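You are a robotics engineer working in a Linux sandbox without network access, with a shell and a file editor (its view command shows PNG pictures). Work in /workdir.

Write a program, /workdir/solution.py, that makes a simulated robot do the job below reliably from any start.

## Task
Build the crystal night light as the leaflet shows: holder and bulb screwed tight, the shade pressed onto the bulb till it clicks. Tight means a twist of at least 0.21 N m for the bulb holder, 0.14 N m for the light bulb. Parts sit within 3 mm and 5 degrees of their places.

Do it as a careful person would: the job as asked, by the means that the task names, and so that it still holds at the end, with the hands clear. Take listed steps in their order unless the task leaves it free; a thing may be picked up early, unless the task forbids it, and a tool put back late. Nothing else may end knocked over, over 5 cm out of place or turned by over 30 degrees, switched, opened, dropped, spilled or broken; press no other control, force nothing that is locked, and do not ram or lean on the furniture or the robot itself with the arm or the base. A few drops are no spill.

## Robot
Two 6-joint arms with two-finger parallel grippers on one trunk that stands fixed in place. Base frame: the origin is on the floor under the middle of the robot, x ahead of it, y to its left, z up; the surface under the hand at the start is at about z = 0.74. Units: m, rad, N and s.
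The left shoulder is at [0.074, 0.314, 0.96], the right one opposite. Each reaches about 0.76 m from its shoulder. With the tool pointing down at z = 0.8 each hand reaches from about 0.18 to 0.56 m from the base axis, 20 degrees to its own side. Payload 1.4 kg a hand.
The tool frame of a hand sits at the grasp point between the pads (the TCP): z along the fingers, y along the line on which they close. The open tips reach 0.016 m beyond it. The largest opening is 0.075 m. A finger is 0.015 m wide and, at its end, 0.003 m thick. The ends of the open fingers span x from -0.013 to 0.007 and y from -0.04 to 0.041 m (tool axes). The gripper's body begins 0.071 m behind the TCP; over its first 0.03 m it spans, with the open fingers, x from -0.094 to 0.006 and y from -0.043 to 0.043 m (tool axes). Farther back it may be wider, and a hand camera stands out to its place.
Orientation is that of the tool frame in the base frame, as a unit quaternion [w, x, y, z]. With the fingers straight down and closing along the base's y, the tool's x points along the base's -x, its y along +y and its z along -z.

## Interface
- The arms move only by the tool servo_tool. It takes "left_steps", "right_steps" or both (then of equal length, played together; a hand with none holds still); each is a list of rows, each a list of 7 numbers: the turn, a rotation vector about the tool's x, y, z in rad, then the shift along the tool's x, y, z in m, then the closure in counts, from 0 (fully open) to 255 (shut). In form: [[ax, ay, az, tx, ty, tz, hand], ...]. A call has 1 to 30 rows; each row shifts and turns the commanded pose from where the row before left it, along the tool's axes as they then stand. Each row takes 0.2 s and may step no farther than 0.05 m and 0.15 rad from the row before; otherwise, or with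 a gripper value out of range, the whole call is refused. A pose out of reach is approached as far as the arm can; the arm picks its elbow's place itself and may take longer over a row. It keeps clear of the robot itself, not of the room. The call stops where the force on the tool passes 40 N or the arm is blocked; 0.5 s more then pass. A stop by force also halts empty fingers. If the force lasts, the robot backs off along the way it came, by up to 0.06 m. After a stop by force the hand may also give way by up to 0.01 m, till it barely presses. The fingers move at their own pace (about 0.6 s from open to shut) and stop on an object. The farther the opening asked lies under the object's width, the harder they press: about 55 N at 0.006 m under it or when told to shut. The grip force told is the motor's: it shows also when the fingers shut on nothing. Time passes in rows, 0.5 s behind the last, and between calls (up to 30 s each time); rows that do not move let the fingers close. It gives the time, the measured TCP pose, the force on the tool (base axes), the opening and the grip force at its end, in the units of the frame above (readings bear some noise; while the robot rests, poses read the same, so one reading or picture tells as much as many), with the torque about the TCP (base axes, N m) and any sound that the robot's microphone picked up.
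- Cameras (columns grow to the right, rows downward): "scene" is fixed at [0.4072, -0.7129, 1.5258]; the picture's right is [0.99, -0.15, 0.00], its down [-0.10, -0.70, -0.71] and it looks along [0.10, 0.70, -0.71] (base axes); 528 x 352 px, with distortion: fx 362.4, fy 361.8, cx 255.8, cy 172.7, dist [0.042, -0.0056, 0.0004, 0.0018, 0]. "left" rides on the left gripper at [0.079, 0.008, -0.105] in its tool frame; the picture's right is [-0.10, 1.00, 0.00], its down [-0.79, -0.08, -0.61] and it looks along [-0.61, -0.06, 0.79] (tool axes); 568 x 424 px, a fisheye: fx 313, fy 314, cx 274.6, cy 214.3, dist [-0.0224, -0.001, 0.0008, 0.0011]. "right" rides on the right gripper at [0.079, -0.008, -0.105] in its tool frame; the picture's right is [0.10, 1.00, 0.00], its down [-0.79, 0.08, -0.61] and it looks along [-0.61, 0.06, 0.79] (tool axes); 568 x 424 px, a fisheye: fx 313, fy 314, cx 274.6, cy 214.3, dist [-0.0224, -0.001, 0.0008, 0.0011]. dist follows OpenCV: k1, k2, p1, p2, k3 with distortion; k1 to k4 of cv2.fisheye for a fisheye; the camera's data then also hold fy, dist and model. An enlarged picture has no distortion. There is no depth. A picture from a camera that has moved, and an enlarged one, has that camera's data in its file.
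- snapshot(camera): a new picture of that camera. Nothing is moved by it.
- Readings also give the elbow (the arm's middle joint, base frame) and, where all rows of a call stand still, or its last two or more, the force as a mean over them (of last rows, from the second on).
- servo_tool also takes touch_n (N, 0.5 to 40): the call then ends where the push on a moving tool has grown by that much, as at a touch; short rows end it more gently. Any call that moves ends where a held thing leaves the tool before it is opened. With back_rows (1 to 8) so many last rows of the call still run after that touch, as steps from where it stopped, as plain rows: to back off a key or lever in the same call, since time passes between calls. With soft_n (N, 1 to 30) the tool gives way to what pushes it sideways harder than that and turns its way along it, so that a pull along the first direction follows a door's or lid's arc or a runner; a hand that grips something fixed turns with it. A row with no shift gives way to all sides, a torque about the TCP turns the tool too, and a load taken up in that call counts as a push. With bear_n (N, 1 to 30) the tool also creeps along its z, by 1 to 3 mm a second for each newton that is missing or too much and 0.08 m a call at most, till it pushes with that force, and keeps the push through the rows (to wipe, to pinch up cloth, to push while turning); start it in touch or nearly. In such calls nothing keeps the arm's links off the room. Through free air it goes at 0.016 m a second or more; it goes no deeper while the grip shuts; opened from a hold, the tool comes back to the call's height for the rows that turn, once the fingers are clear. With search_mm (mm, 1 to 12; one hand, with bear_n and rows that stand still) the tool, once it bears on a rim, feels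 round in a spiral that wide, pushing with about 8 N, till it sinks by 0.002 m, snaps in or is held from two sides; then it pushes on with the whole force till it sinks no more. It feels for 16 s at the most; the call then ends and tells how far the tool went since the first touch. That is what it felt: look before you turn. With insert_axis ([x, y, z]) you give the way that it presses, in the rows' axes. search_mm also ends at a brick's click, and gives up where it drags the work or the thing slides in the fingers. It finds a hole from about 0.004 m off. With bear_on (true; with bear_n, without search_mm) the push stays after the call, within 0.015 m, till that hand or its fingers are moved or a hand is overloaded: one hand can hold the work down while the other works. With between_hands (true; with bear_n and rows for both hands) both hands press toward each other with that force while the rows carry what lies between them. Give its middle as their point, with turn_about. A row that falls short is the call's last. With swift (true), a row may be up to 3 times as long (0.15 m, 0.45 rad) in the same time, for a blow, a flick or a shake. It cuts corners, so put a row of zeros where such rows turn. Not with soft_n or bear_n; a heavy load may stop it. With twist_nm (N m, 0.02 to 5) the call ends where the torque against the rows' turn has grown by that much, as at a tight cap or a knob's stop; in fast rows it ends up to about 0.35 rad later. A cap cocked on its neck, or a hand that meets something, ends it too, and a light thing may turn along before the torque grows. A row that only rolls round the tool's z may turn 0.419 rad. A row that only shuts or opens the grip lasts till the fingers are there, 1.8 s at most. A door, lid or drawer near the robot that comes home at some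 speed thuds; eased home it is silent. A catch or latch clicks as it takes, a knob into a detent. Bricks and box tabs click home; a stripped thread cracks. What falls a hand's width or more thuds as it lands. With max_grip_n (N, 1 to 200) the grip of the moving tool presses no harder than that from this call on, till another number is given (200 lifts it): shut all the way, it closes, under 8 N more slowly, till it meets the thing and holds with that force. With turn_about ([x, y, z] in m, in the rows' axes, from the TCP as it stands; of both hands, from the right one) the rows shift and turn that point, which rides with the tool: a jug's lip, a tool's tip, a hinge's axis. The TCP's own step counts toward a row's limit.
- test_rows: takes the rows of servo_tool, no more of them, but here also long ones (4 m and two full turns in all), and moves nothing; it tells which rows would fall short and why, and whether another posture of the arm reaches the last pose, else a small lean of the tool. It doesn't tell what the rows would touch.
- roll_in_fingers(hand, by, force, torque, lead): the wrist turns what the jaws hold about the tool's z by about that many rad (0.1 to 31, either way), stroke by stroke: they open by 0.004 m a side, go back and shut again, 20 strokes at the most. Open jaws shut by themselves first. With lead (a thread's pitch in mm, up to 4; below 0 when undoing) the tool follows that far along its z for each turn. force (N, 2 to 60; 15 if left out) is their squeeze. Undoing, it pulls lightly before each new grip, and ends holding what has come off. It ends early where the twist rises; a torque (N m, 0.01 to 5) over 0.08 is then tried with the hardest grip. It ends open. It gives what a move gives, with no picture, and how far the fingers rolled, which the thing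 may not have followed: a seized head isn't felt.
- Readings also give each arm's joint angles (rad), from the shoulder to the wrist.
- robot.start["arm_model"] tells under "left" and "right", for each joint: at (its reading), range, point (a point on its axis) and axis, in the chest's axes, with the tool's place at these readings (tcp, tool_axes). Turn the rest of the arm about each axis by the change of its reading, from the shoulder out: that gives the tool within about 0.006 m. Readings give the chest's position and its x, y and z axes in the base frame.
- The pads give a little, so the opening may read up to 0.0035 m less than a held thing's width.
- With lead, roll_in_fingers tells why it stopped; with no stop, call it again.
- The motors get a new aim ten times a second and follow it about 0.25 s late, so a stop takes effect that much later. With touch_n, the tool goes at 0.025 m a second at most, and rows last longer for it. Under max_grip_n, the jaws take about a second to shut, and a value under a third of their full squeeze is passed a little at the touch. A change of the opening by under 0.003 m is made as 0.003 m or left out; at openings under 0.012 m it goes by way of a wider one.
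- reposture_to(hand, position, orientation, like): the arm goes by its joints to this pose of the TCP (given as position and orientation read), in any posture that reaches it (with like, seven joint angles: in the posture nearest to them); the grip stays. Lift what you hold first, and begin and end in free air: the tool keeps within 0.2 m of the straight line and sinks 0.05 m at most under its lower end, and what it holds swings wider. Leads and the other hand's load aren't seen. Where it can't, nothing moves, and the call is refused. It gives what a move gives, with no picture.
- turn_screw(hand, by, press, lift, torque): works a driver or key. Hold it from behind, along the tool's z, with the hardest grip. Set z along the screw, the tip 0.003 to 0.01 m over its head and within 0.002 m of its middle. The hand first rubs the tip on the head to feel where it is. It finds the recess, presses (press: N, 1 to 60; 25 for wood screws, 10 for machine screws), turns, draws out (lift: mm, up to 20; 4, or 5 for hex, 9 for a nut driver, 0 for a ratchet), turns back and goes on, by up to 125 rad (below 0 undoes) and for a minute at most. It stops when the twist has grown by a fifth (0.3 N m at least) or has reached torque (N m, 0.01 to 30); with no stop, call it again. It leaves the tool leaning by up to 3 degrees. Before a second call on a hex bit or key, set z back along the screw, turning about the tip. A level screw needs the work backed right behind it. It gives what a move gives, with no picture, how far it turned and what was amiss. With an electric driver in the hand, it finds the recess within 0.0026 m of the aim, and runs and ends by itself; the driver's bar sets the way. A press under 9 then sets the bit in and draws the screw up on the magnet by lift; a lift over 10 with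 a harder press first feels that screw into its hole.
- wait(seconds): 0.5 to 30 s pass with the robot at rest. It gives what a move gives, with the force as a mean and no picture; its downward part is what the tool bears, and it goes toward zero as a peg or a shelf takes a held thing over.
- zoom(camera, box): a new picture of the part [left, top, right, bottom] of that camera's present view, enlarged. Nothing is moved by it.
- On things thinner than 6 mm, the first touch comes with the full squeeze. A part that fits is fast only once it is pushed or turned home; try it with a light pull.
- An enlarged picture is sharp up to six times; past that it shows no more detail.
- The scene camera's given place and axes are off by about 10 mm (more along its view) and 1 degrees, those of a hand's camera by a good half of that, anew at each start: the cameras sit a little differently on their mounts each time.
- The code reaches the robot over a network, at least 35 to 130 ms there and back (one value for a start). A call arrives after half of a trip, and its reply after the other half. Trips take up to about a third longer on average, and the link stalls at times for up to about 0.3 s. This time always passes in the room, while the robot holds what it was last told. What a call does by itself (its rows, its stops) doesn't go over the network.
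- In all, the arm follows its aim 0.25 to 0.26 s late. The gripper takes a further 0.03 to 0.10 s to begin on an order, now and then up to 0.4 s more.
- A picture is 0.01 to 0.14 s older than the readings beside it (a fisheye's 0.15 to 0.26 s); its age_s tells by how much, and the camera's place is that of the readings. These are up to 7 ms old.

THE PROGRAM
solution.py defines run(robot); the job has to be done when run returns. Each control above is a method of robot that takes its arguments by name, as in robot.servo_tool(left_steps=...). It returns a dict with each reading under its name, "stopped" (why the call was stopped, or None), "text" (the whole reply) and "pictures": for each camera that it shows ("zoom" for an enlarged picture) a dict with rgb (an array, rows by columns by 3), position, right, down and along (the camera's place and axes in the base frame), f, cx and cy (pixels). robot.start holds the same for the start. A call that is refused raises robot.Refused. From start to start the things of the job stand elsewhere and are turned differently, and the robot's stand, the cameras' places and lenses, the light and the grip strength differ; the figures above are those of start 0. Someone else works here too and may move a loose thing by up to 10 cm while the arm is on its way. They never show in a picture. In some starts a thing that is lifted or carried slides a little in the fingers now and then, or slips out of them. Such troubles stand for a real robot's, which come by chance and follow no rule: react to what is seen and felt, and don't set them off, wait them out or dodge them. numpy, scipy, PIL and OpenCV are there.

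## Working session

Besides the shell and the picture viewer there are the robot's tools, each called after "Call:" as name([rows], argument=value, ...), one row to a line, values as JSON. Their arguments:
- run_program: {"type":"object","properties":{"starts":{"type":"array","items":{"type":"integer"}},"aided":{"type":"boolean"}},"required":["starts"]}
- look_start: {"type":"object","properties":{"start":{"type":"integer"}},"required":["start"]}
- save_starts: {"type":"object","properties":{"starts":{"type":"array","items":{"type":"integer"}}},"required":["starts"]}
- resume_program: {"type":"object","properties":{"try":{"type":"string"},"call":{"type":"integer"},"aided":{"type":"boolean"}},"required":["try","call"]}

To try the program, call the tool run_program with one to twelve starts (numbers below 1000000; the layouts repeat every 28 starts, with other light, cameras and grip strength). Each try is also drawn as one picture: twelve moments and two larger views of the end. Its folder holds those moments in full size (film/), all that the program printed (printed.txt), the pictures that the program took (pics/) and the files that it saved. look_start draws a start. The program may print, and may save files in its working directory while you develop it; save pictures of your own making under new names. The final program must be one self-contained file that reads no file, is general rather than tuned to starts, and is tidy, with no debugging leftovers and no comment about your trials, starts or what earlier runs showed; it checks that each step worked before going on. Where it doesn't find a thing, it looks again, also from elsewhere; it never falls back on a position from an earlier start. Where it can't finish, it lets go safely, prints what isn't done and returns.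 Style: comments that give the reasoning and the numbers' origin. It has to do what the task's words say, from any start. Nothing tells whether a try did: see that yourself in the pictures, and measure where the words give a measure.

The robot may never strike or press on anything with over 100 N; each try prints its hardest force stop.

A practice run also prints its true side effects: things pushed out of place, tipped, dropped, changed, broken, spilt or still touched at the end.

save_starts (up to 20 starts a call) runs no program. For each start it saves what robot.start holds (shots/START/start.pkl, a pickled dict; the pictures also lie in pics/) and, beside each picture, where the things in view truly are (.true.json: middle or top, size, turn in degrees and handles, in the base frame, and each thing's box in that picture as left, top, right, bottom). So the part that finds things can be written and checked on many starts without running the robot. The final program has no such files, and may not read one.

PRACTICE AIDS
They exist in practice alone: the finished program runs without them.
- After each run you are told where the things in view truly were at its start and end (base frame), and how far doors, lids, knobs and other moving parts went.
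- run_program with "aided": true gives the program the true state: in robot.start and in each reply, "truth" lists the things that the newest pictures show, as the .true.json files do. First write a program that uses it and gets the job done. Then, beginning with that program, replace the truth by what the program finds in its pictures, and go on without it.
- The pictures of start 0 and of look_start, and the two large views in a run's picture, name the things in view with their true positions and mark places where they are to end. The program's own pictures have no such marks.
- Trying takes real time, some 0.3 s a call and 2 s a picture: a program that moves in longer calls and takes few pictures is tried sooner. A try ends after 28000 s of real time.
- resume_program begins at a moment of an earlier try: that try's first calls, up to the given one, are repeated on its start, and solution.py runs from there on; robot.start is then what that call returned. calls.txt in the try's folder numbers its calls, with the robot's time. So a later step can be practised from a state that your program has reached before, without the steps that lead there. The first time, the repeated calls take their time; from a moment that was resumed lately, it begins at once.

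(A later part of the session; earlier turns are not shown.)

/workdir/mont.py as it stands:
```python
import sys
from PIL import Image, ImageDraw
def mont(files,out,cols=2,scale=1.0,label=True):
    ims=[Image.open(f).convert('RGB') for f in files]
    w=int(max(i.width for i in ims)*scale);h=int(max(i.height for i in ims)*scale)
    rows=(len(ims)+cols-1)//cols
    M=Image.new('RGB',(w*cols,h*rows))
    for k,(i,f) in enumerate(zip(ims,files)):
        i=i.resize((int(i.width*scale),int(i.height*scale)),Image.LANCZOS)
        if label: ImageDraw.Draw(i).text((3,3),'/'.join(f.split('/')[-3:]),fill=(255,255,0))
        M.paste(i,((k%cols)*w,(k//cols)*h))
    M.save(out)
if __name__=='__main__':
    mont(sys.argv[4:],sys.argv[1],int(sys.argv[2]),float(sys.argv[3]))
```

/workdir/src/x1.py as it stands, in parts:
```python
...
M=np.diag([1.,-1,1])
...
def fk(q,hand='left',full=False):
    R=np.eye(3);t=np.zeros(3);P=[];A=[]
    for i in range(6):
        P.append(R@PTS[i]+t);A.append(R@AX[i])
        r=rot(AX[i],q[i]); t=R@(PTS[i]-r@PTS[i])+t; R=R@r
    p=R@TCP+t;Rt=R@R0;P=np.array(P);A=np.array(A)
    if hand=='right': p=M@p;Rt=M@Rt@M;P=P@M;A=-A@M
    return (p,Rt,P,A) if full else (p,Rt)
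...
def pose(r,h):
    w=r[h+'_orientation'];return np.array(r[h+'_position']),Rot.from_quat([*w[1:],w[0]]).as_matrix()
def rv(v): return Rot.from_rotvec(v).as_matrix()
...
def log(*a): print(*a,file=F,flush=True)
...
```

View /workdir/v/a.png

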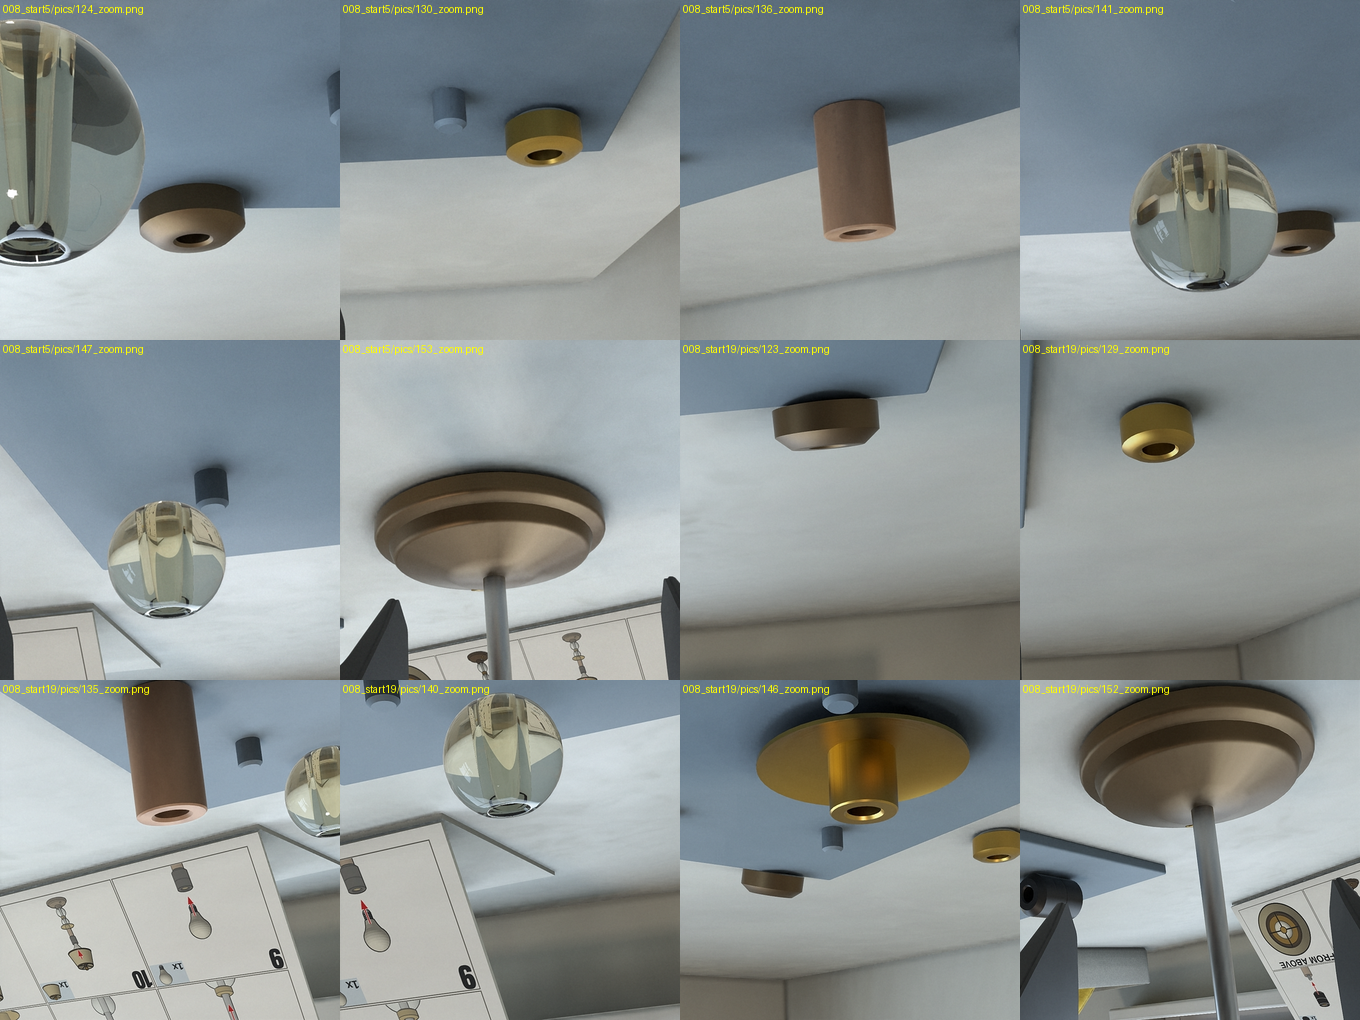

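View /workdir/v/b.png

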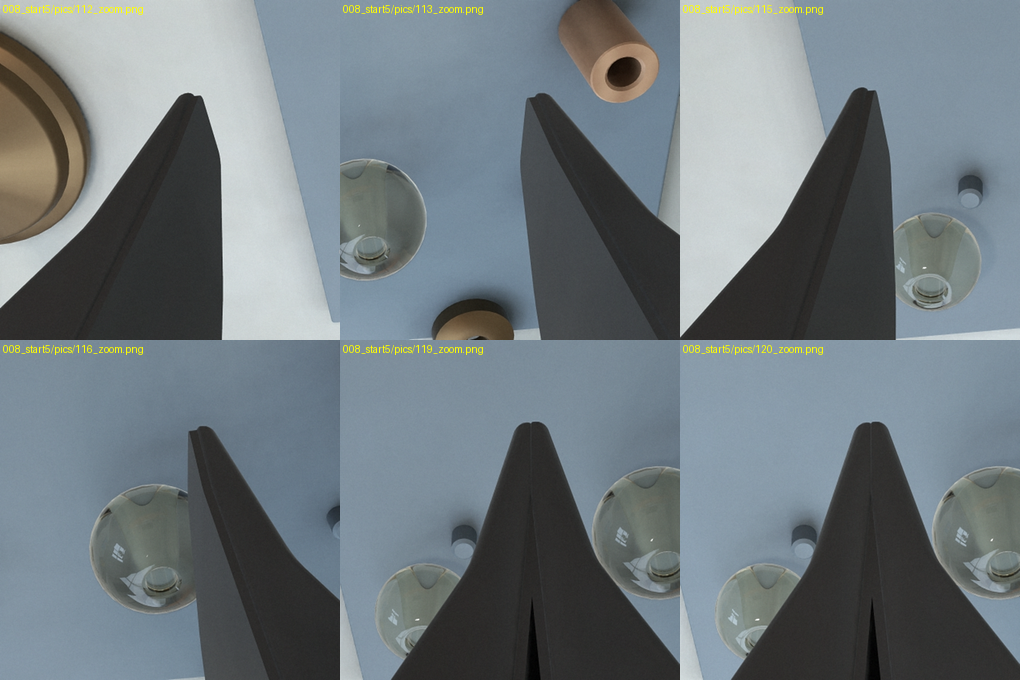

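```bash
cd /workdir && cat > an6.py <<'E'
import pickle,sys,numpy as np,cv2,os
os.chdir('/tmp');exec(open('/workdir/src/x1.py').read());os.chdir('/workdir')
from scipy.optimize import least_squares
np.set_printoptions(precision=2,suppress=True,linewidth=170)
run=sys.argv[1]
L,T=pickle.load(open(f'runs/{run}/log.pkl','rb'));b=T['crystal ball board'];print(b)
x0,Q,out,mp,mR,D=pickle.load(open(f'runs/{run}/an5.pkl','rb'))
def resid(c,R,d,x):
    d=d@R.T;t=(.748-c[2])/d[:,2];P=(c+d*t[:,None]-b['centre'])@rv([0,0,np.radians(b['yaw'])+x[12]])
    return np.maximum(abs(P[:,0])-.12-x[13],abs(P[:,1])-.13-x[14])/t*313*np.sqrt(-d[:,2])
def cam(x,q):
    p,R=fk(q+x[:6]);return p+R@(mp+x[6:9]),R@rv(x[9:12])@mR
x=np.zeros(15)
for fs in [10,3,1,.5]:
    x=least_squares(lambda x:np.concatenate([resid(*cam(x,q),d,x) for q,d in zip(Q,D)]+[x[:6]*50,x[6:9]*500,x[9:12]*200]),x,loss='cauchy',f_scale=fs,x_scale='jac').x
print(np.degrees(x[:6]),x[6:9]*1000,np.degrees(x[9:13]),x[13:]*1000)
print(np.array([np.median(abs(resid(*cam(x,q),d,x))) for q,d in zip(Q,D)]))
import matplotlib
E
python3 an6.py 008_start5 2>&1 | tail -8; python3 an6.py 008_start19 2>&1 | tail -8; python3 mont.py v/a.png 2 1 runs/008_start5/pics/010_left.png runs/008_start19/pics/010_left.png
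```

```text
{'name': 'crystal ball board', 'centre': [0.4, 0.344, 0.749], 'size': [0.24, 0.26, 0.018], 'yaw': -88.0, 'tilt': 0, 'foot_top_z': [0.74, 0.758]}
[ 0.88 -5.74  5.41 -1.07  2.3   1.63] [-24.22  -1.93  19.54] [ 0.88  2.71  0.   -0.8 ] [-5.48 -4.87]
[ 0.86  0.9   0.55  0.68  0.66  0.71  0.62  0.92  1.89  0.58  0.82  0.9   1.03  1.3   0.71 19.17  2.88  0.58  1.02  1.46  1.99  2.33  1.34  0.73  0.52  0.75  2.73  1.25
  1.73  1.89  1.2   1.22  0.94  2.48  1.1   1.14  1.4   0.92  3.18  4.45  2.59  1.56  2.04  2.87  3.31]
Traceback (most recent call last):
  File "/workdir/an6.py", line 18, in <module>
    import matplotlib
ModuleNotFoundError: No module named 'matplotlib'
{'name': 'crystal ball board', 'centre': [0.405, 0.309, 0.749], 'size': [0.24, 0.26, 0.018], 'yaw': -83.0, 'tilt': 0, 'foot_top_z': [0.74, 0.758]}
Traceback (most recent call last):
  File "/workdir/an6.py", line 7, in <module>
    x0,Q,out,mp,mR,D=pickle.load(open(f'runs/{run}/an5.pkl','rb'))
                                 ~~~~^^^^^^^^^^^^^^^^^^^^^^^^^^^^
FileNotFoundError: [Errno 2] No such file or directory: 'runs/008_start19/an5.pkl'
```

View /workdir/v/a.png

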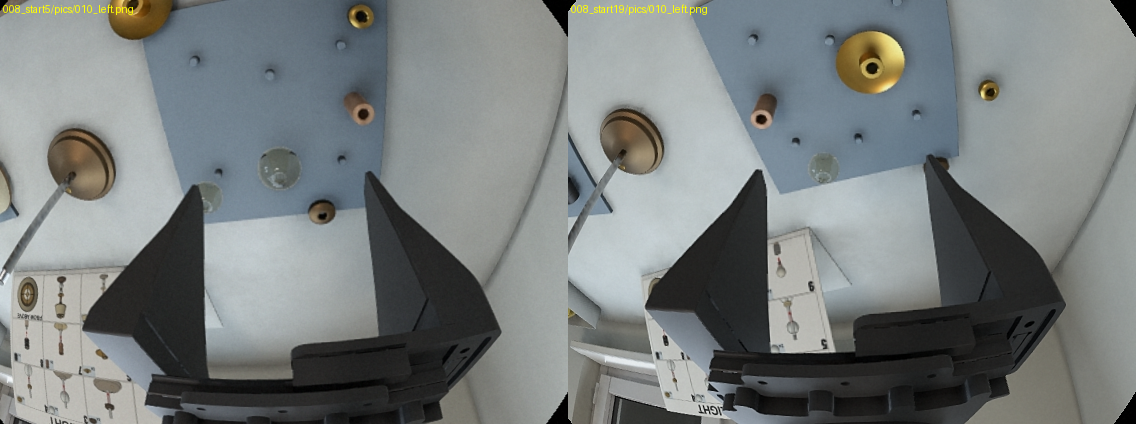

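```bash
cd /workdir && cat src/e3.py 2>/dev/null | head -50; python3 - <<'E'
import pickle
L=pickle.load(open('runs/006_start0/log.pkl','rb'))
print(type(L),len(L))
L=L[0] if isinstance(L,tuple) else L
for i,e in enumerate(L):
    if e[0]=='zoom': print(i,e[1],e[2]['rgb'].shape,round(e[2]['f']),end=' | ')
print({k:v for k,v in e[2].items() if k!='rgb'} if e[0]!='move' else '')
E
ls runs/006_start0/pics/*zoom.png | wc -l; python3 mont.py v/a.png 6 0.42 $(ls runs/006_start0/pics/*zoom.png)
```

```text
def run(robot):
    L=Arm(robot,'left');R=Arm(robot,'right')
    T={t['name']:t for t in robot.start['truth']}
    def look(A,name,c,pitch,d,half,up=0):
        c=np.array(c);az=np.degrees(np.arctan2(c[1]-(.3 if A.h=='left' else -.3),c[0]-.06))
        O=ori(az,pitch);cam=np.array([.079,0,-.105]);al=np.array([-.45,0,.89])
        p=c-O@(cam+al*d)
        A.go(p+[0,0,.03],O,still=0);A.go(p,O);r=A.snap();pic=r['pictures'][A.h]
        zoom(robot,A.h,proj(c,pic)[0],half,name,A);A.go(p+[0,0,.05],O,still=0)
    for n in ['bronze collar','brass bead','candle sleeve','large crystal ball','small crystal ball','drip dish']:
        look(L,n,T[n]['centre'],-5,.19,65)
        look(L,n,T[n]['centre'],-35,.19,65)
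    L.go([.25,.4,1.0],ori(0,-20))
    for n in ['bulb holder','light bulb']:
        look(R,n,T[n]['centre'],-5,.19,80)
    R.go([.3,-.3,1.0],ori(0,-20))
    look(R,'shade',np.array(T['small lampshade']['centre'])+[0,0,.02],-25,.25,100)
    R.go([.3,-.3,1.05],ori(0,-45))
    f=np.array(T['night light foot']['centre'])
    look(R,'tip',[*f[:2],.93],-55,.2,48)
    pic=R.snap()['pictures']['right'];zoom(robot,'right',proj([*f[:2],.76],pic)[0],80,'foot',R)
    R.go([.3,-.3,1.05],ori(0,-45))
    # look at the left gripper
    R.go([.32,-.08,1.05],ori(70,-60))
    for yaw in [-90,-45,0,90]:
        L.go([.33,.2,1.0],ori(yaw,0)) if yaw!=-90 else L.go([.33,.2,1.0],ori(-100,0))
        pic=R.snap()['pictures']['right']
    pickle.dump((LOG,T),open('log.pkl','wb'))
<class 'tuple'> 2
3 bronze collar (568, 568, 3) 1261 | 8 bronze collar (568, 568, 3) 1170 | 13 brass bead (568, 568, 3) 1211 | 18 brass bead (568, 568, 3) 1189 | 23 candle sleeve (568, 568, 3) 1200 | 28 candle sleeve (568, 568, 3) 1175 | 33 large crystal ball (568, 568, 3) 1194 | 38 large crystal ball (568, 568, 3) 1143 | 43 small crystal ball (568, 568, 3) 1231 | 48 small crystal ball (568, 568, 3) 1118 | 53 drip dish (568, 568, 3) 1187 | 58 drip dish (568, 568, 3) 1231 | 64 bulb holder (568, 568, 3) 993 | 69 light bulb (568, 568, 3) 985 | 75 shade (568, 568, 3) 755 | 81 tip (568, 568, 3) 1720 | 84 foot (568, 568, 3) 820 | {'position': array([ 0.2799, -0.2069,  1.0363]), 'right': array([-0.9445,  0.3185, -0.0807]), 'down': array([-0.1158, -0.093 ,  0.9889]), 'along': array([0.3074, 0.9434, 0.1247]), 'f': 313.0, 'cx': 274.6, 'cy': 214.3, 'fy': 314.0, 'dist': array([-0.0224, -0.001 ,  0.0008,  0.0011]), 'model': 'fisheye', 'age_s': 0.191}
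17
```

View /workdir/v/a.png

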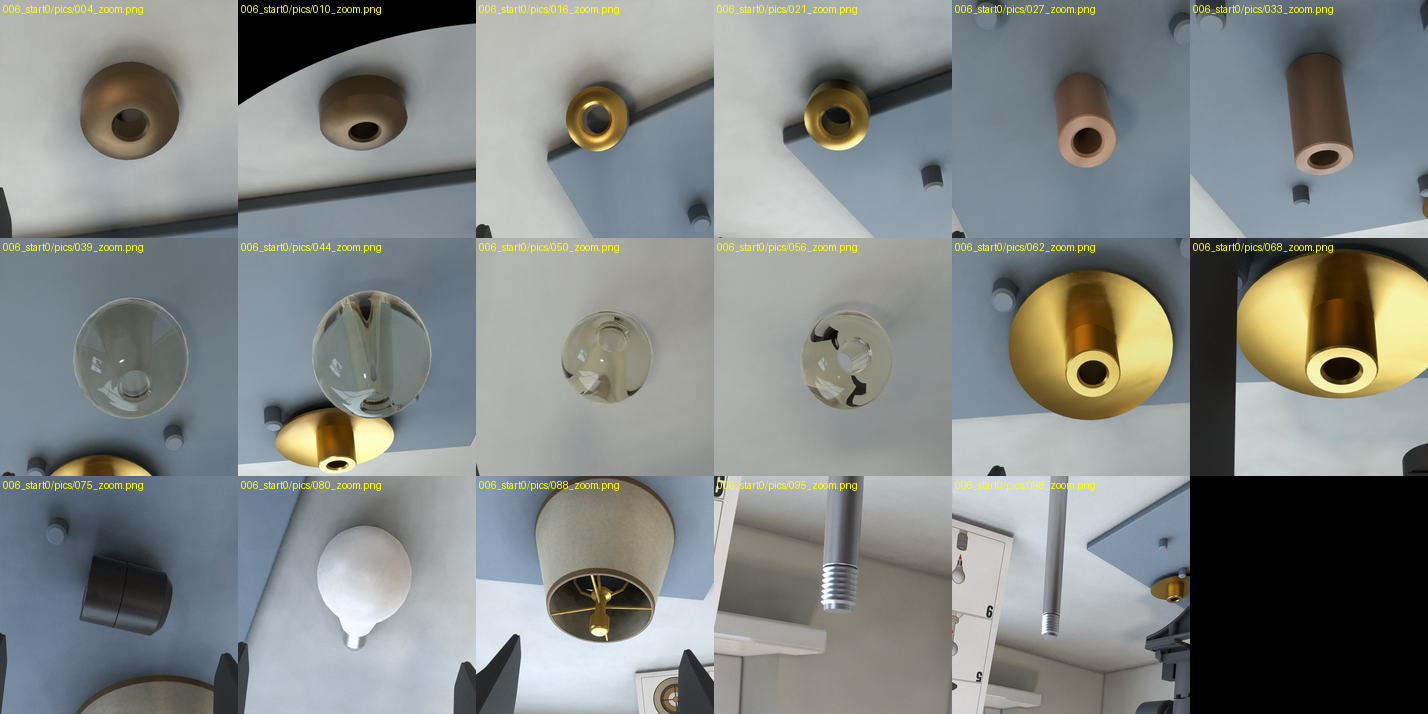

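```bash
cd /workdir && python3 mont.py v/a.png 3 0.85 runs/006_start0/pics/075_zoom.png runs/006_start0/pics/080_zoom.png runs/006_start0/pics/088_zoom.png runs/008_start19/pics/146_zoom.png runs/008_start5/pics/153_zoom.png runs/008_start19/pics/129_zoom.png
```

```text
(no output)
```

View /workdir/v/a.png

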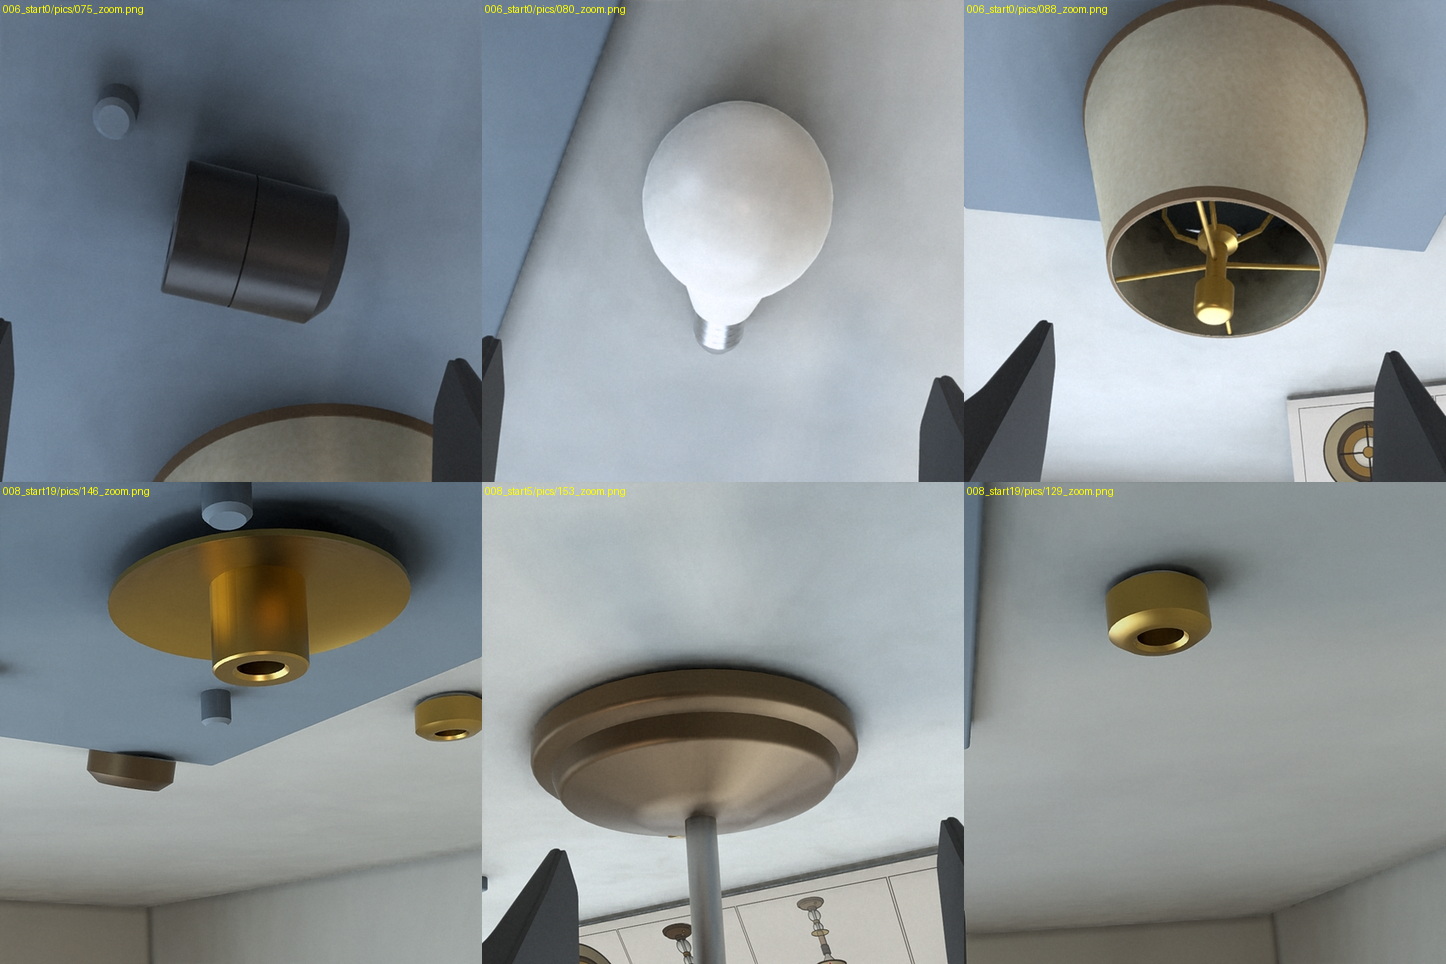

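```bash
cd /workdir && cat > src/a_geo.py <<'E'
import cv2
import numpy as np
from scipy.optimize import least_squares
from scipy.spatial.transform import Rotation

# ----------------------------------------------------------------------------------------------
# Geometry
# ----------------------------------------------------------------------------------------------
UP = np.array([0.0, 0.0, 1.0])
DEG = np.pi / 180


def norm(v):
    return float(np.sqrt(np.dot(v, v)))


def unit(v):
    v = np.asarray(v, float)
    return v / (np.linalg.norm(v, axis=-1, keepdims=True) + 1e-12)


def cross(a, b):
    return np.array([a[1] * b[2] - a[2] * b[1], a[2] * b[0] - a[0] * b[2], a[0] * b[1] - a[1] * b[0]])


def turn(v):
    """Rotation matrix of a rotation vector."""
    t = norm(v)
    if t < 1e-12:
        return np.eye(3)
    x, y, z = np.asarray(v) / t
    k = np.array([[0, -z, y], [z, 0, -x], [-y, x, 0]])
    return np.eye(3) + np.sin(t) * k + (1 - np.cos(t)) * k @ k


def rotvec(m):
    return Rotation.from_matrix(m).as_rotvec()


def angle(a, b):
    return float(np.arctan2(norm(cross(a, b)), np.dot(a, b)))


def swing(a, b):
    """The smallest rotation that takes direction a to direction b."""
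    return turn(unit(cross(a, b)) * angle(a, b))


def across(a):
    """Two unit vectors at right angles to a and to each other."""
    e = unit(cross(a, [1.0, 0, 0] if abs(a[0]) < 0.8 else [0, 1.0, 0]))
    return e, cross(a, e)


def leaning(tilt, azimuth):
    return np.array([np.sin(tilt) * np.cos(azimuth), np.sin(tilt) * np.sin(azimuth), np.cos(tilt)])


def flat(v):
    return np.array([v[0], v[1], 0.0])


def nearest_rotation(m):
    u, _, v = np.linalg.svd(m)
    return u @ v


E
cat > src/b_shapes.py <<'E'
# ----------------------------------------------------------------------------------------------
# Shapes.  Every part is turned on a lathe, so a profile describes it: points (r, z) in mm from
# the middle of its height, running up the outside; z points up in the finished lamp.  A third
# number marks a corner that shows as a line even where it is not part of the silhouette.
# ----------------------------------------------------------------------------------------------
class Shape:
    def __init__(self, name, profile, bore=0.0):
        self.name = name
        self.bore = bore * 1e-3
        self.set_profile(profile)

    def set_profile(self, profile):
        self.profile = profile
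        self.r, self.z = np.array([p[:2] for p in profile], float).T * 1e-3
        self.sharp = np.array([p[2] if len(p) > 2 else 0 for p in profile], float)
        self.radius, self.top, self.bottom = self.r.max(), self.z.max(), self.z.min()
        self.reach = np.hypot(self.r, self.z).max()

    def contains(self, r, z):
        """Whether points, given by radius and height, lie inside the profile (crossing count)."""
        r0, z0, r1, z1 = self.r, self.z, np.roll(self.r, -1), np.roll(self.z, -1)
        inside = np.zeros(r.shape, bool)
        for k in np.flatnonzero(z0 != z1):
            at = r0[k] + (z - z0[k]) * (r1[k] - r0[k]) / (z1[k] - z0[k])
            inside ^= ((z0[k] > z) != (z1[k] > z)) & (r < at)
        return inside

    def depth(self, axis):
        """How far the part reaches below its middle when its axis points that way."""
        return float(np.max(self.r * np.hypot(axis[0], axis[1]) - self.z * axis[2]))

    def hides(self, points, eye, centre, axis):
        """Whether the part lies on the way from each point to the eye."""
        way = unit(eye - points)
        rel = points - centre
        mid = -np.sum(rel * way, 1)
        t = np.maximum(mid[:, None] + self.reach * np.linspace(-1, 1, 25), 0.002)
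        x = rel[:, None] + way[:, None] * t[..., None]
        z = x @ axis
        r = np.sqrt(np.maximum(np.sum(x * x, 2) - z * z, 0))
        return (self.contains(r + 3e-4, z + 3e-4) & self.contains(r + 3e-4, z - 3e-4)).any(1)

    def outline(self, centre, axis, eye, step):
        """Points, tangents and weights of the lines that the part shows to an eye."""
        v = eye - centre
        h = v @ axis
        rho = norm(v - h * axis) + 1e-9
        e1 = (v - h * axis) / rho if rho > 1e-6 else across(axis)[0]
        e2 = cross(axis, e1)
        r, z = self.r, self.z
        nr, nz = np.roll(z, -1) - z, r - np.roll(r, -1)
        limit = nr * r - nz * (h - z)  # a face is seen where nr * rho * cos(phi) exceeds this

        # Circles: at sharp corners, and wherever a seen face borders on one that is turned away.
        count = np.where(r > 0, np.maximum(6, 2 * np.pi * r / step), 0).astype(int)
        k = np.repeat(np.arange(len(r)), count)
        phi = (np.arange(len(k)) - (np.cumsum(count) - count)[k] + 0.5) / count[k] * 2 * np.pi
        after = nr[k] * rho * np.cos(phi) > limit[k]
        before = nr[k - 1] * rho * np.cos(phi) > limit[k - 1]
        convex = (nr[k - 1] * nz[k] - nz[k - 1] * nr[k]) > 0
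        weight = np.where(after & before, self.sharp[k], (after != before) & convex)
        k, phi, weight = k[weight > 0], phi[weight > 0], weight[weight > 0]
        rr, zz, dr, dz, dphi = [r[k]], [z[k]], [0 * phi], [0 * phi], [1 + 0 * phi]
        phis, weights = [phi], [weight]

        # Straight silhouettes of the cones and cylinders.
        for k in np.flatnonzero((nr > 0) & (np.abs(limit) < nr * rho)):
            n = int(np.hypot(nr[k], nz[k]) / step + 0.7)
            s = np.tile((np.arange(n) + 0.5) / max(n, 1), 2)
            phis.append(np.repeat([1.0, -1.0], n) * np.arccos(limit[k] / (nr[k] * rho)))
            for values, new in ((rr, r[k] - s * nz[k]), (zz, z[k] + s * nr[k]), (dr, 0 * s - nz[k]),
                                (dz, 0 * s + nr[k]), (dphi, 0 * s), (weights, 0 * s + 1)):
                values.append(new)
        rr, zz, dr, dz, dphi, phi = (np.concatenate(a)[:, None] for a in (rr, zz, dr, dz, dphi, phis))
        out = np.cos(phi) * e1 + np.sin(phi) * e2
        points = centre + rr * out + zz * axis
        tangents = unit(dr * out + dz * axis + dphi * (np.cos(phi) * e2 - np.sin(phi) * e1))
        seen = ~self.hides(points, eye, centre, axis)
        return points[seen], tangents[seen], np.concatenate(weights)[seen]


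def arc(radius, z, first, last, n):
    return [(radius * np.cos(a), z + radius * np.sin(a)) for a in np.linspace(first, last, n)]


def bored(outside, bore=5.4, mouth=6.4):
    """Adds the through hole, with a chamfer at each end, to a profile."""
    lo, hi = outside[0][1], outside[-1][1]
    c = mouth - bore
    return [(bore, lo + c, 0.7), (mouth, lo, 0.5)] + outside + [(mouth, hi, 0.5), (bore, hi - c, 0.7)]


def ball(radius, half):
    a = np.arcsin(half / radius)
    return bored(arc(radius, 0, -a, a, 17))


COLLAR = Shape("bronze collar", bored([(17, -6, 1), (17, 1, 0.7), (10, 6)]))
LARGE_BALL = Shape("large crystal ball", ball(23, 21))
BEAD = Shape("brass bead", bored([(9, -6), (12, -3.5, 0.7), (12, 3.5, 0.7), (9, 6)]))
SMALL_BALL = Shape("small crystal ball", ball(18.5, 16.5))
DISH = Shape("drip dish", bored([(11, -11), (34, -6, 0.7), (34, -5, 0.7), (11, -8, 0.3), (11, 11, 1)]))
SLEEVE = Shape("candle sleeve", bored([(11, -19, 1), (11, 19, 1)]))
HOLDER = Shape("bulb holder", [(0, -19), (11, -19, 0.5), (15, -14, 0.5), (15, 5, 0.5), (15, 19, 1), (6, 19, 0.5), (6, 10), (0, 10)])
BULB = Shape("light bulb", [(0, -35), (4, -35), (5, -34), (5, -22), (6, -22, 0.5), (10, -2.3)] + arc(20, 15, -60 * DEG, 90 * DEG, 17)[1:])
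FOOT = Shape("night light foot", [(0, 0), (52, 0), (52, 8, 0.5), (46, 12, 0.5), (45, 18, 0.5), (12, 27), (5, 27), (5, 184), (5, 194), (4, 196), (0, 196)])
SHADE = Shape("small lampshade", [(61.5, -47), (60.5, -43, 1), (41, 26, 1), (40, 30, 1), (39, 30), (60.5, -47)])


E
cat > src/c_view.py <<'E'
# ----------------------------------------------------------------------------------------------
# Pictures and fitting
# ----------------------------------------------------------------------------------------------
class View:
    """A picture with its lens and its camera's pose (eye; axes as columns right, down, along)."""

    def __init__(self, picture, eye=None, axes=None):
        self.rgb = np.asarray(picture["rgb"])[..., :3].astype(np.float32)
        self.size = np.array(self.rgb.shape[1::-1])
        self.f = np.array([picture["f"], picture.get("fy", picture["f"])], float)
        self.c = np.array([picture["cx"], picture["cy"]], float) + PIXEL_SHIFT
        self.k = np.array(picture["dist"], float) if picture.get("model") == "fisheye" else None
        self.eye = np.array(picture["position"], float) if eye is None else eye
        self.axes = nearest_rotation(np.c_[picture["right"], picture["down"], picture["along"]]) if axes is None else axes
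        self.free = self.rgb.max(2) > 0
        self.cache = {}

    def bend(self, t):
        return 1 + t ** 2 * (self.k[0] + t ** 2 * (self.k[1] + t ** 2 * (self.k[2] + t ** 2 * self.k[3])))

    def project(self, points):
        x = (np.asarray(points) - self.eye) @ self.axes
        if self.k is None:
            return x[..., :2] / np.maximum(x[..., 2:], 1e-3) * self.f + self.c
        r = np.hypot(x[..., :1], x[..., 1:2]) + 1e-12
        t = np.minimum(np.arctan2(r, x[..., 2:]), 1.5)
        return x[..., :2] / r * t * self.bend(t) * self.f + self.c

    def rays(self, pixels):
        x = (np.asarray(pixels, float) - self.c) / self.f
        if self.k is None:
            return unit(np.concatenate([x, np.ones_like(x[..., :1])], -1)) @ self.axes.T
        r = np.hypot(x[..., :1], x[..., 1:]) + 1e-12
        t = r
        for _ in range(4):
            t = r / self.bend(t)
        return np.concatenate([x / r * np.sin(t), np.cos(t)], -1) @ self.axes.T

    def scale(self, point):
        """Pixels to the metre at that point."""
        d = point - self.eye
        return self.f[0] / (norm(d) if self.k is not None else max(d @ self.axes[:, 2], 0.02))

    def usable(self, pixels):
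        u = np.round(pixels).astype(int)
        inside = np.all((u > 2) & (u < self.size - 3), -1)
        u = np.clip(u, 0, self.size - 1)
        return inside & self.free[u[..., 1], u[..., 0]]

    def channels(self, blur):
        """Log brightness and two colour ratios: edges count alike in light and shade."""
        if blur not in self.cache:
            r, g, b = cv2.split(np.log(cv2.GaussianBlur(self.rgb, (0, 0), blur) + 25))
            self.cache[blur] = cv2.merge([(r + g + b) / 3, 1.2 * (r - b), 1.2 * (g - (r + b) / 2)])
        return self.cache[blur]

    def directions(self, shrink, spread):
        """Edge directions as doubled-angle vectors, near unit length on any clear edge."""
        if (shrink, spread) not in self.cache:
            img = self.channels(0.7 * shrink)[::shrink, ::shrink]
            gx, gy = (cv2.Sobel(img, -1, *d) / 8 for d in ((1, 0), (0, 1)))
            field = np.dstack([(gx * gx - gy * gy).sum(2), 2 * (gx * gy).sum(2)])
            field /= (gx * gx + gy * gy).sum(2, keepdims=True) + 0.02 ** 2
            field *= self.free[::shrink, ::shrink, None]
            self.cache[shrink, spread] = cv2.GaussianBlur(field, (0, 0), spread)
        return self.cache[shrink, spread]

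    def lines(self, shape, centre, axis, spacing):
        """A part's outline in this picture: points, tangents, weights, pixels and normals."""
        points, tangents, weights = shape.outline(centre, axis, self.eye, spacing)
        u = self.project(points)
        t = unit(self.project(points + 1e-4 * tangents) - u)
        return points, tangents, weights, u, np.c_[-t[:, 1], t[:, 0]]

    def edges(self, u, normals, reach, blur):
        """Edge strength along each normal, at whole pixels from -reach to reach."""
        s = np.arange(-reach - 1, reach + 2)[None, :, None]
        along = np.c_[normals[:, 1], -normals[:, 0]][:, None] * 1.5 * blur
        grid = (u[:, None] + s * normals[:, None]).astype(np.float32)
        img = self.channels(blur)
        v = sum(cv2.remap(img, (grid + k * along).astype(np.float32), None, cv2.INTER_LINEAR,
                          borderMode=cv2.BORDER_REPLICATE) for k in (-1, 0, 1)) / 3
        return np.linalg.norm(v[:, 2:] - v[:, :-2], axis=2) * blur * self.usable(grid[:, 1:-1])


PIXEL_SHIFT = 0.0


class Fit:
    """A part's pose as one picture shows it."""

    def __init__(self, shape, centre, axis, score=0.0, info=None, shown=1.0):
        self.shape, self.centre, self.axis = shape, np.array(centre, float), np.array(axis, float)
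        self.score, self.info, self.shown = score, info, shown


def search(view, shape, poses, radius, keep=3):
    """Slides the outline of each trial pose over the picture, up to radius (m) across the view."""
    scale = view.scale(poses[0][0])
    shrink = int(np.clip(scale * shape.radius / 22, 1, 6))
    pad = int(radius * scale / shrink) + 2
    field = view.directions(shrink, 0.9)
    found = []
    for centre, axis in poses:
        _, _, w, u, n = view.lines(shape, centre, axis, max(shape.reach / 14, 2 * shrink / scale))
        if len(u) < 8:
            continue
        cell = np.round(u / shrink).astype(int)
        lo, hi = cell.min(0), cell.max(0) + 1
        stamp = np.zeros((*(hi - lo)[::-1], 2), np.float32)
        np.add.at(stamp, (cell[:, 1] - lo[1], cell[:, 0] - lo[0]),
                  w[:, None] * np.c_[n[:, 0] ** 2 - n[:, 1] ** 2, 2 * n[:, 0] * n[:, 1]])
        if (hi - lo).max() > 900:
            continue
        window = cv2.warpAffine(field, np.float32([[1, 0, pad - lo[0]], [0, 1, pad - lo[1]]]),
                                tuple(int(x) for x in hi - lo + 2 * pad), flags=cv2.INTER_NEAREST)
        _, best, _, at = cv2.minMaxLoc(cv2.matchTemplate(window, stamp, cv2.TM_CCORR))
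        mid = view.project(centre)
        move = swing(view.rays(mid), view.rays(mid + (np.array(at) - pad) * shrink))
        found.append(Fit(shape, view.eye + move @ (centre - view.eye), move @ axis, best / w.sum()))
    return sorted(found, key=lambda f: -f.score)[:keep]


def refine(view, start, place=0.01, lean=0.2, first=0.0012):
    """Pulls the outline onto the edges.  place (m) and lean (rad) tie it to its starting pose."""
    shape, centre, axis = start.shape, start.centre.copy(), start.axis.copy()
    scale = view.scale(centre)
    fine = max(0.8, scale * 1.2e-4)
    blur = 0.7 if fine < 1 else 1.0
    info = None
    for width in np.r_[np.geomspace(max(first * scale, 1.5 * fine), fine, 7), fine]:
        points, tangents, w, u, n = view.lines(shape, centre, axis, max(shape.reach / 40, 2.5 / scale))
        ok = view.usable(u)
        shown = w[ok].sum() / max(w.sum(), 1)
        if ok.sum() < 12:
            return Fit(shape, centre, axis, 0.0, None, shown)
        points, tangents, w, u, n = points[ok], tangents[ok], w[ok], u[ok], n[ok]
        reach = int(2.5 * width) + 2
        g = view.edges(u, n, reach, blur)
        s = np.arange(1 - reach, reach)
        peak = (g[:, 1:-1] >= g[:, :-2]) & (g[:, 1:-1] > g[:, 2:])
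        merit = peak * g[:, 1:-1] ** 2 / (g[:, 1:-1] ** 2 + 0.025 ** 2) * np.exp(-0.25 * (s / width) ** 2)
        k, i = np.argmax(merit * g[:, 1:-1] ** 0.3, 1), np.arange(len(u))
        a, b, c = g[i, k], g[i, k + 1], g[i, k + 2]
        off = s[k] + np.clip(0.5 * (a - c) / (a - 2 * b + c - 1e-9), -0.5, 0.5)
        sure = merit[i, k] * np.exp(0.25 * (s[k] ** 2 - off ** 2) / width ** 2)

        # An edge point and the eye span a plane with the tangent; the model point belongs in it.
        plane = unit(np.cross(view.rays(u + off[:, None] * n), tangents))
        e = np.array(across(axis))
        jac = np.c_[plane, np.cross(points - centre, plane) @ e.T]
        gap = np.sum(plane * (points - view.eye), 1)
        weight = w * sure * (scale / width) ** 2 * min(1, 40 / len(u))
        info = jac.T @ (jac * weight[:, None])
        tie = np.array([place ** -2] * 3 + [lean ** -2] * 2)
        drift = np.r_[centre - start.centre, e @ cross(start.axis, axis)]
        step = -np.linalg.solve(info + np.diag(tie), jac.T @ (weight * gap) + tie * drift)
        centre, axis = centre + step[:3], turn(step[3:] @ e) @ axis
    lift = np.zeros((5, 6))
    lift[:3, :3], lift[3:, 3:] = np.eye(3), e
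    return Fit(shape, centre, axis, float(w @ sure / w.sum()), lift.T @ info @ lift, shown)


E
cat > dev.py <<'E'
import pickle,glob,os,time,sys
for f in sorted(glob.glob('/workdir/src/[a-z]_*.py')): exec(open(f).read())
np.set_printoptions(precision=2,suppress=True,linewidth=170)
def draw(v,fits,text='',size=None,crop=None):
    im=np.clip(v.rgb,0,255).astype(np.uint8).copy()
    for f,col in zip(fits,[(255,0,0),(0,255,0),(0,255,255),(255,0,255)]*9):
        _,_,w,u,n=v.lines(f.shape,f.centre,f.axis,5/v.scale(f.centre))
        for p in u:
            if np.abs(p).max()<5000: cv2.circle(im,tuple(int(x) for x in np.round(p*16)),8,col,-1,cv2.LINE_AA,4)
    if crop:
        f=fits[0];c=v.project(f.centre);r=f.shape.reach*v.scale(f.centre)*crop
        k=(size or 400)/2/r;im=cv2.warpAffine(im,np.float32([[k,0,k*(r-c[0])],[0,k,k*(r-c[1])]]),(size or 400,)*2,flags=cv2.INTER_CUBIC)
    elif size: im=cv2.resize(im,(size,int(size*im.shape[0]/im.shape[1])),interpolation=cv2.INTER_AREA)
    for i,t in enumerate(text.split('\n')): cv2.putText(im,t,(3,12+13*i),0,.42,(255,255,0),1,cv2.LINE_AA)
    return im
def sheet(ims,out,cols):
    h=max(i.shape[0] for i in ims);w=max(i.shape[1] for i in ims);M=np.zeros((h*((len(ims)+cols-1)//cols),w*cols,3),np.uint8)
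    for k,i in enumerate(ims): M[k//cols*h:k//cols*h+i.shape[0],k%cols*w:k%cols*w+i.shape[1]]=i
    cv2.imwrite('/workdir/v/'+out,M[...,::-1])
SH={s.name:s for s in [COLLAR,LARGE_BALL,BEAD,SMALL_BALL,DISH,SLEEVE,HOLDER,BULB,FOOT,SHADE]}
def axes_all(tilts,step=20):
    return [leaning(t*DEG,a) for t in tilts for a in np.arange(0,2*np.pi,2*np.pi/max(1,int(360*np.sin(t*DEG)/step)))]
E
cat > t1.py <<'E'
exec(open('dev.py').read())
ims=[];out=[]
for run in ['006_start0','008_start5','008_start19']:
    L,T=pickle.load(open(f'runs/{run}/log.pkl','rb'))
    for e in L:
        if e[0]!='zoom': continue
        n={'shade':'small lampshade'}.get(e[1],e[1])
        if n not in SH: continue
        v=View(e[2]);t=T[n];c=np.array(t['centre']);s=SH[n]
        if s is FOOT: c[2]=.74
        t0=time.time()
        A=axes_all([t['tilt']] if t['tilt']<170 else [0],15)
        P=[(v.eye+(c-v.eye)*k,a) for a in A for k in (.85,.92,1,1.08,1.16)]
        F=[refine(v,f) for f in search(v,s,P,.035,4)];f=max(F,key=lambda f:f.score)
        ims.append(draw(v,[f],f'{len(ims)} {f.score:.2f} {time.time()-t0:.1f}s',300,1.15 if s is not FOOT else .35));out.append((e[2],n,f.centre,f.axis))
sheet(ims,'a.png',6);pickle.dump(out,open('v/t1.pkl','wb'))
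E
python3 t1.py
```

```text
(no output)
```

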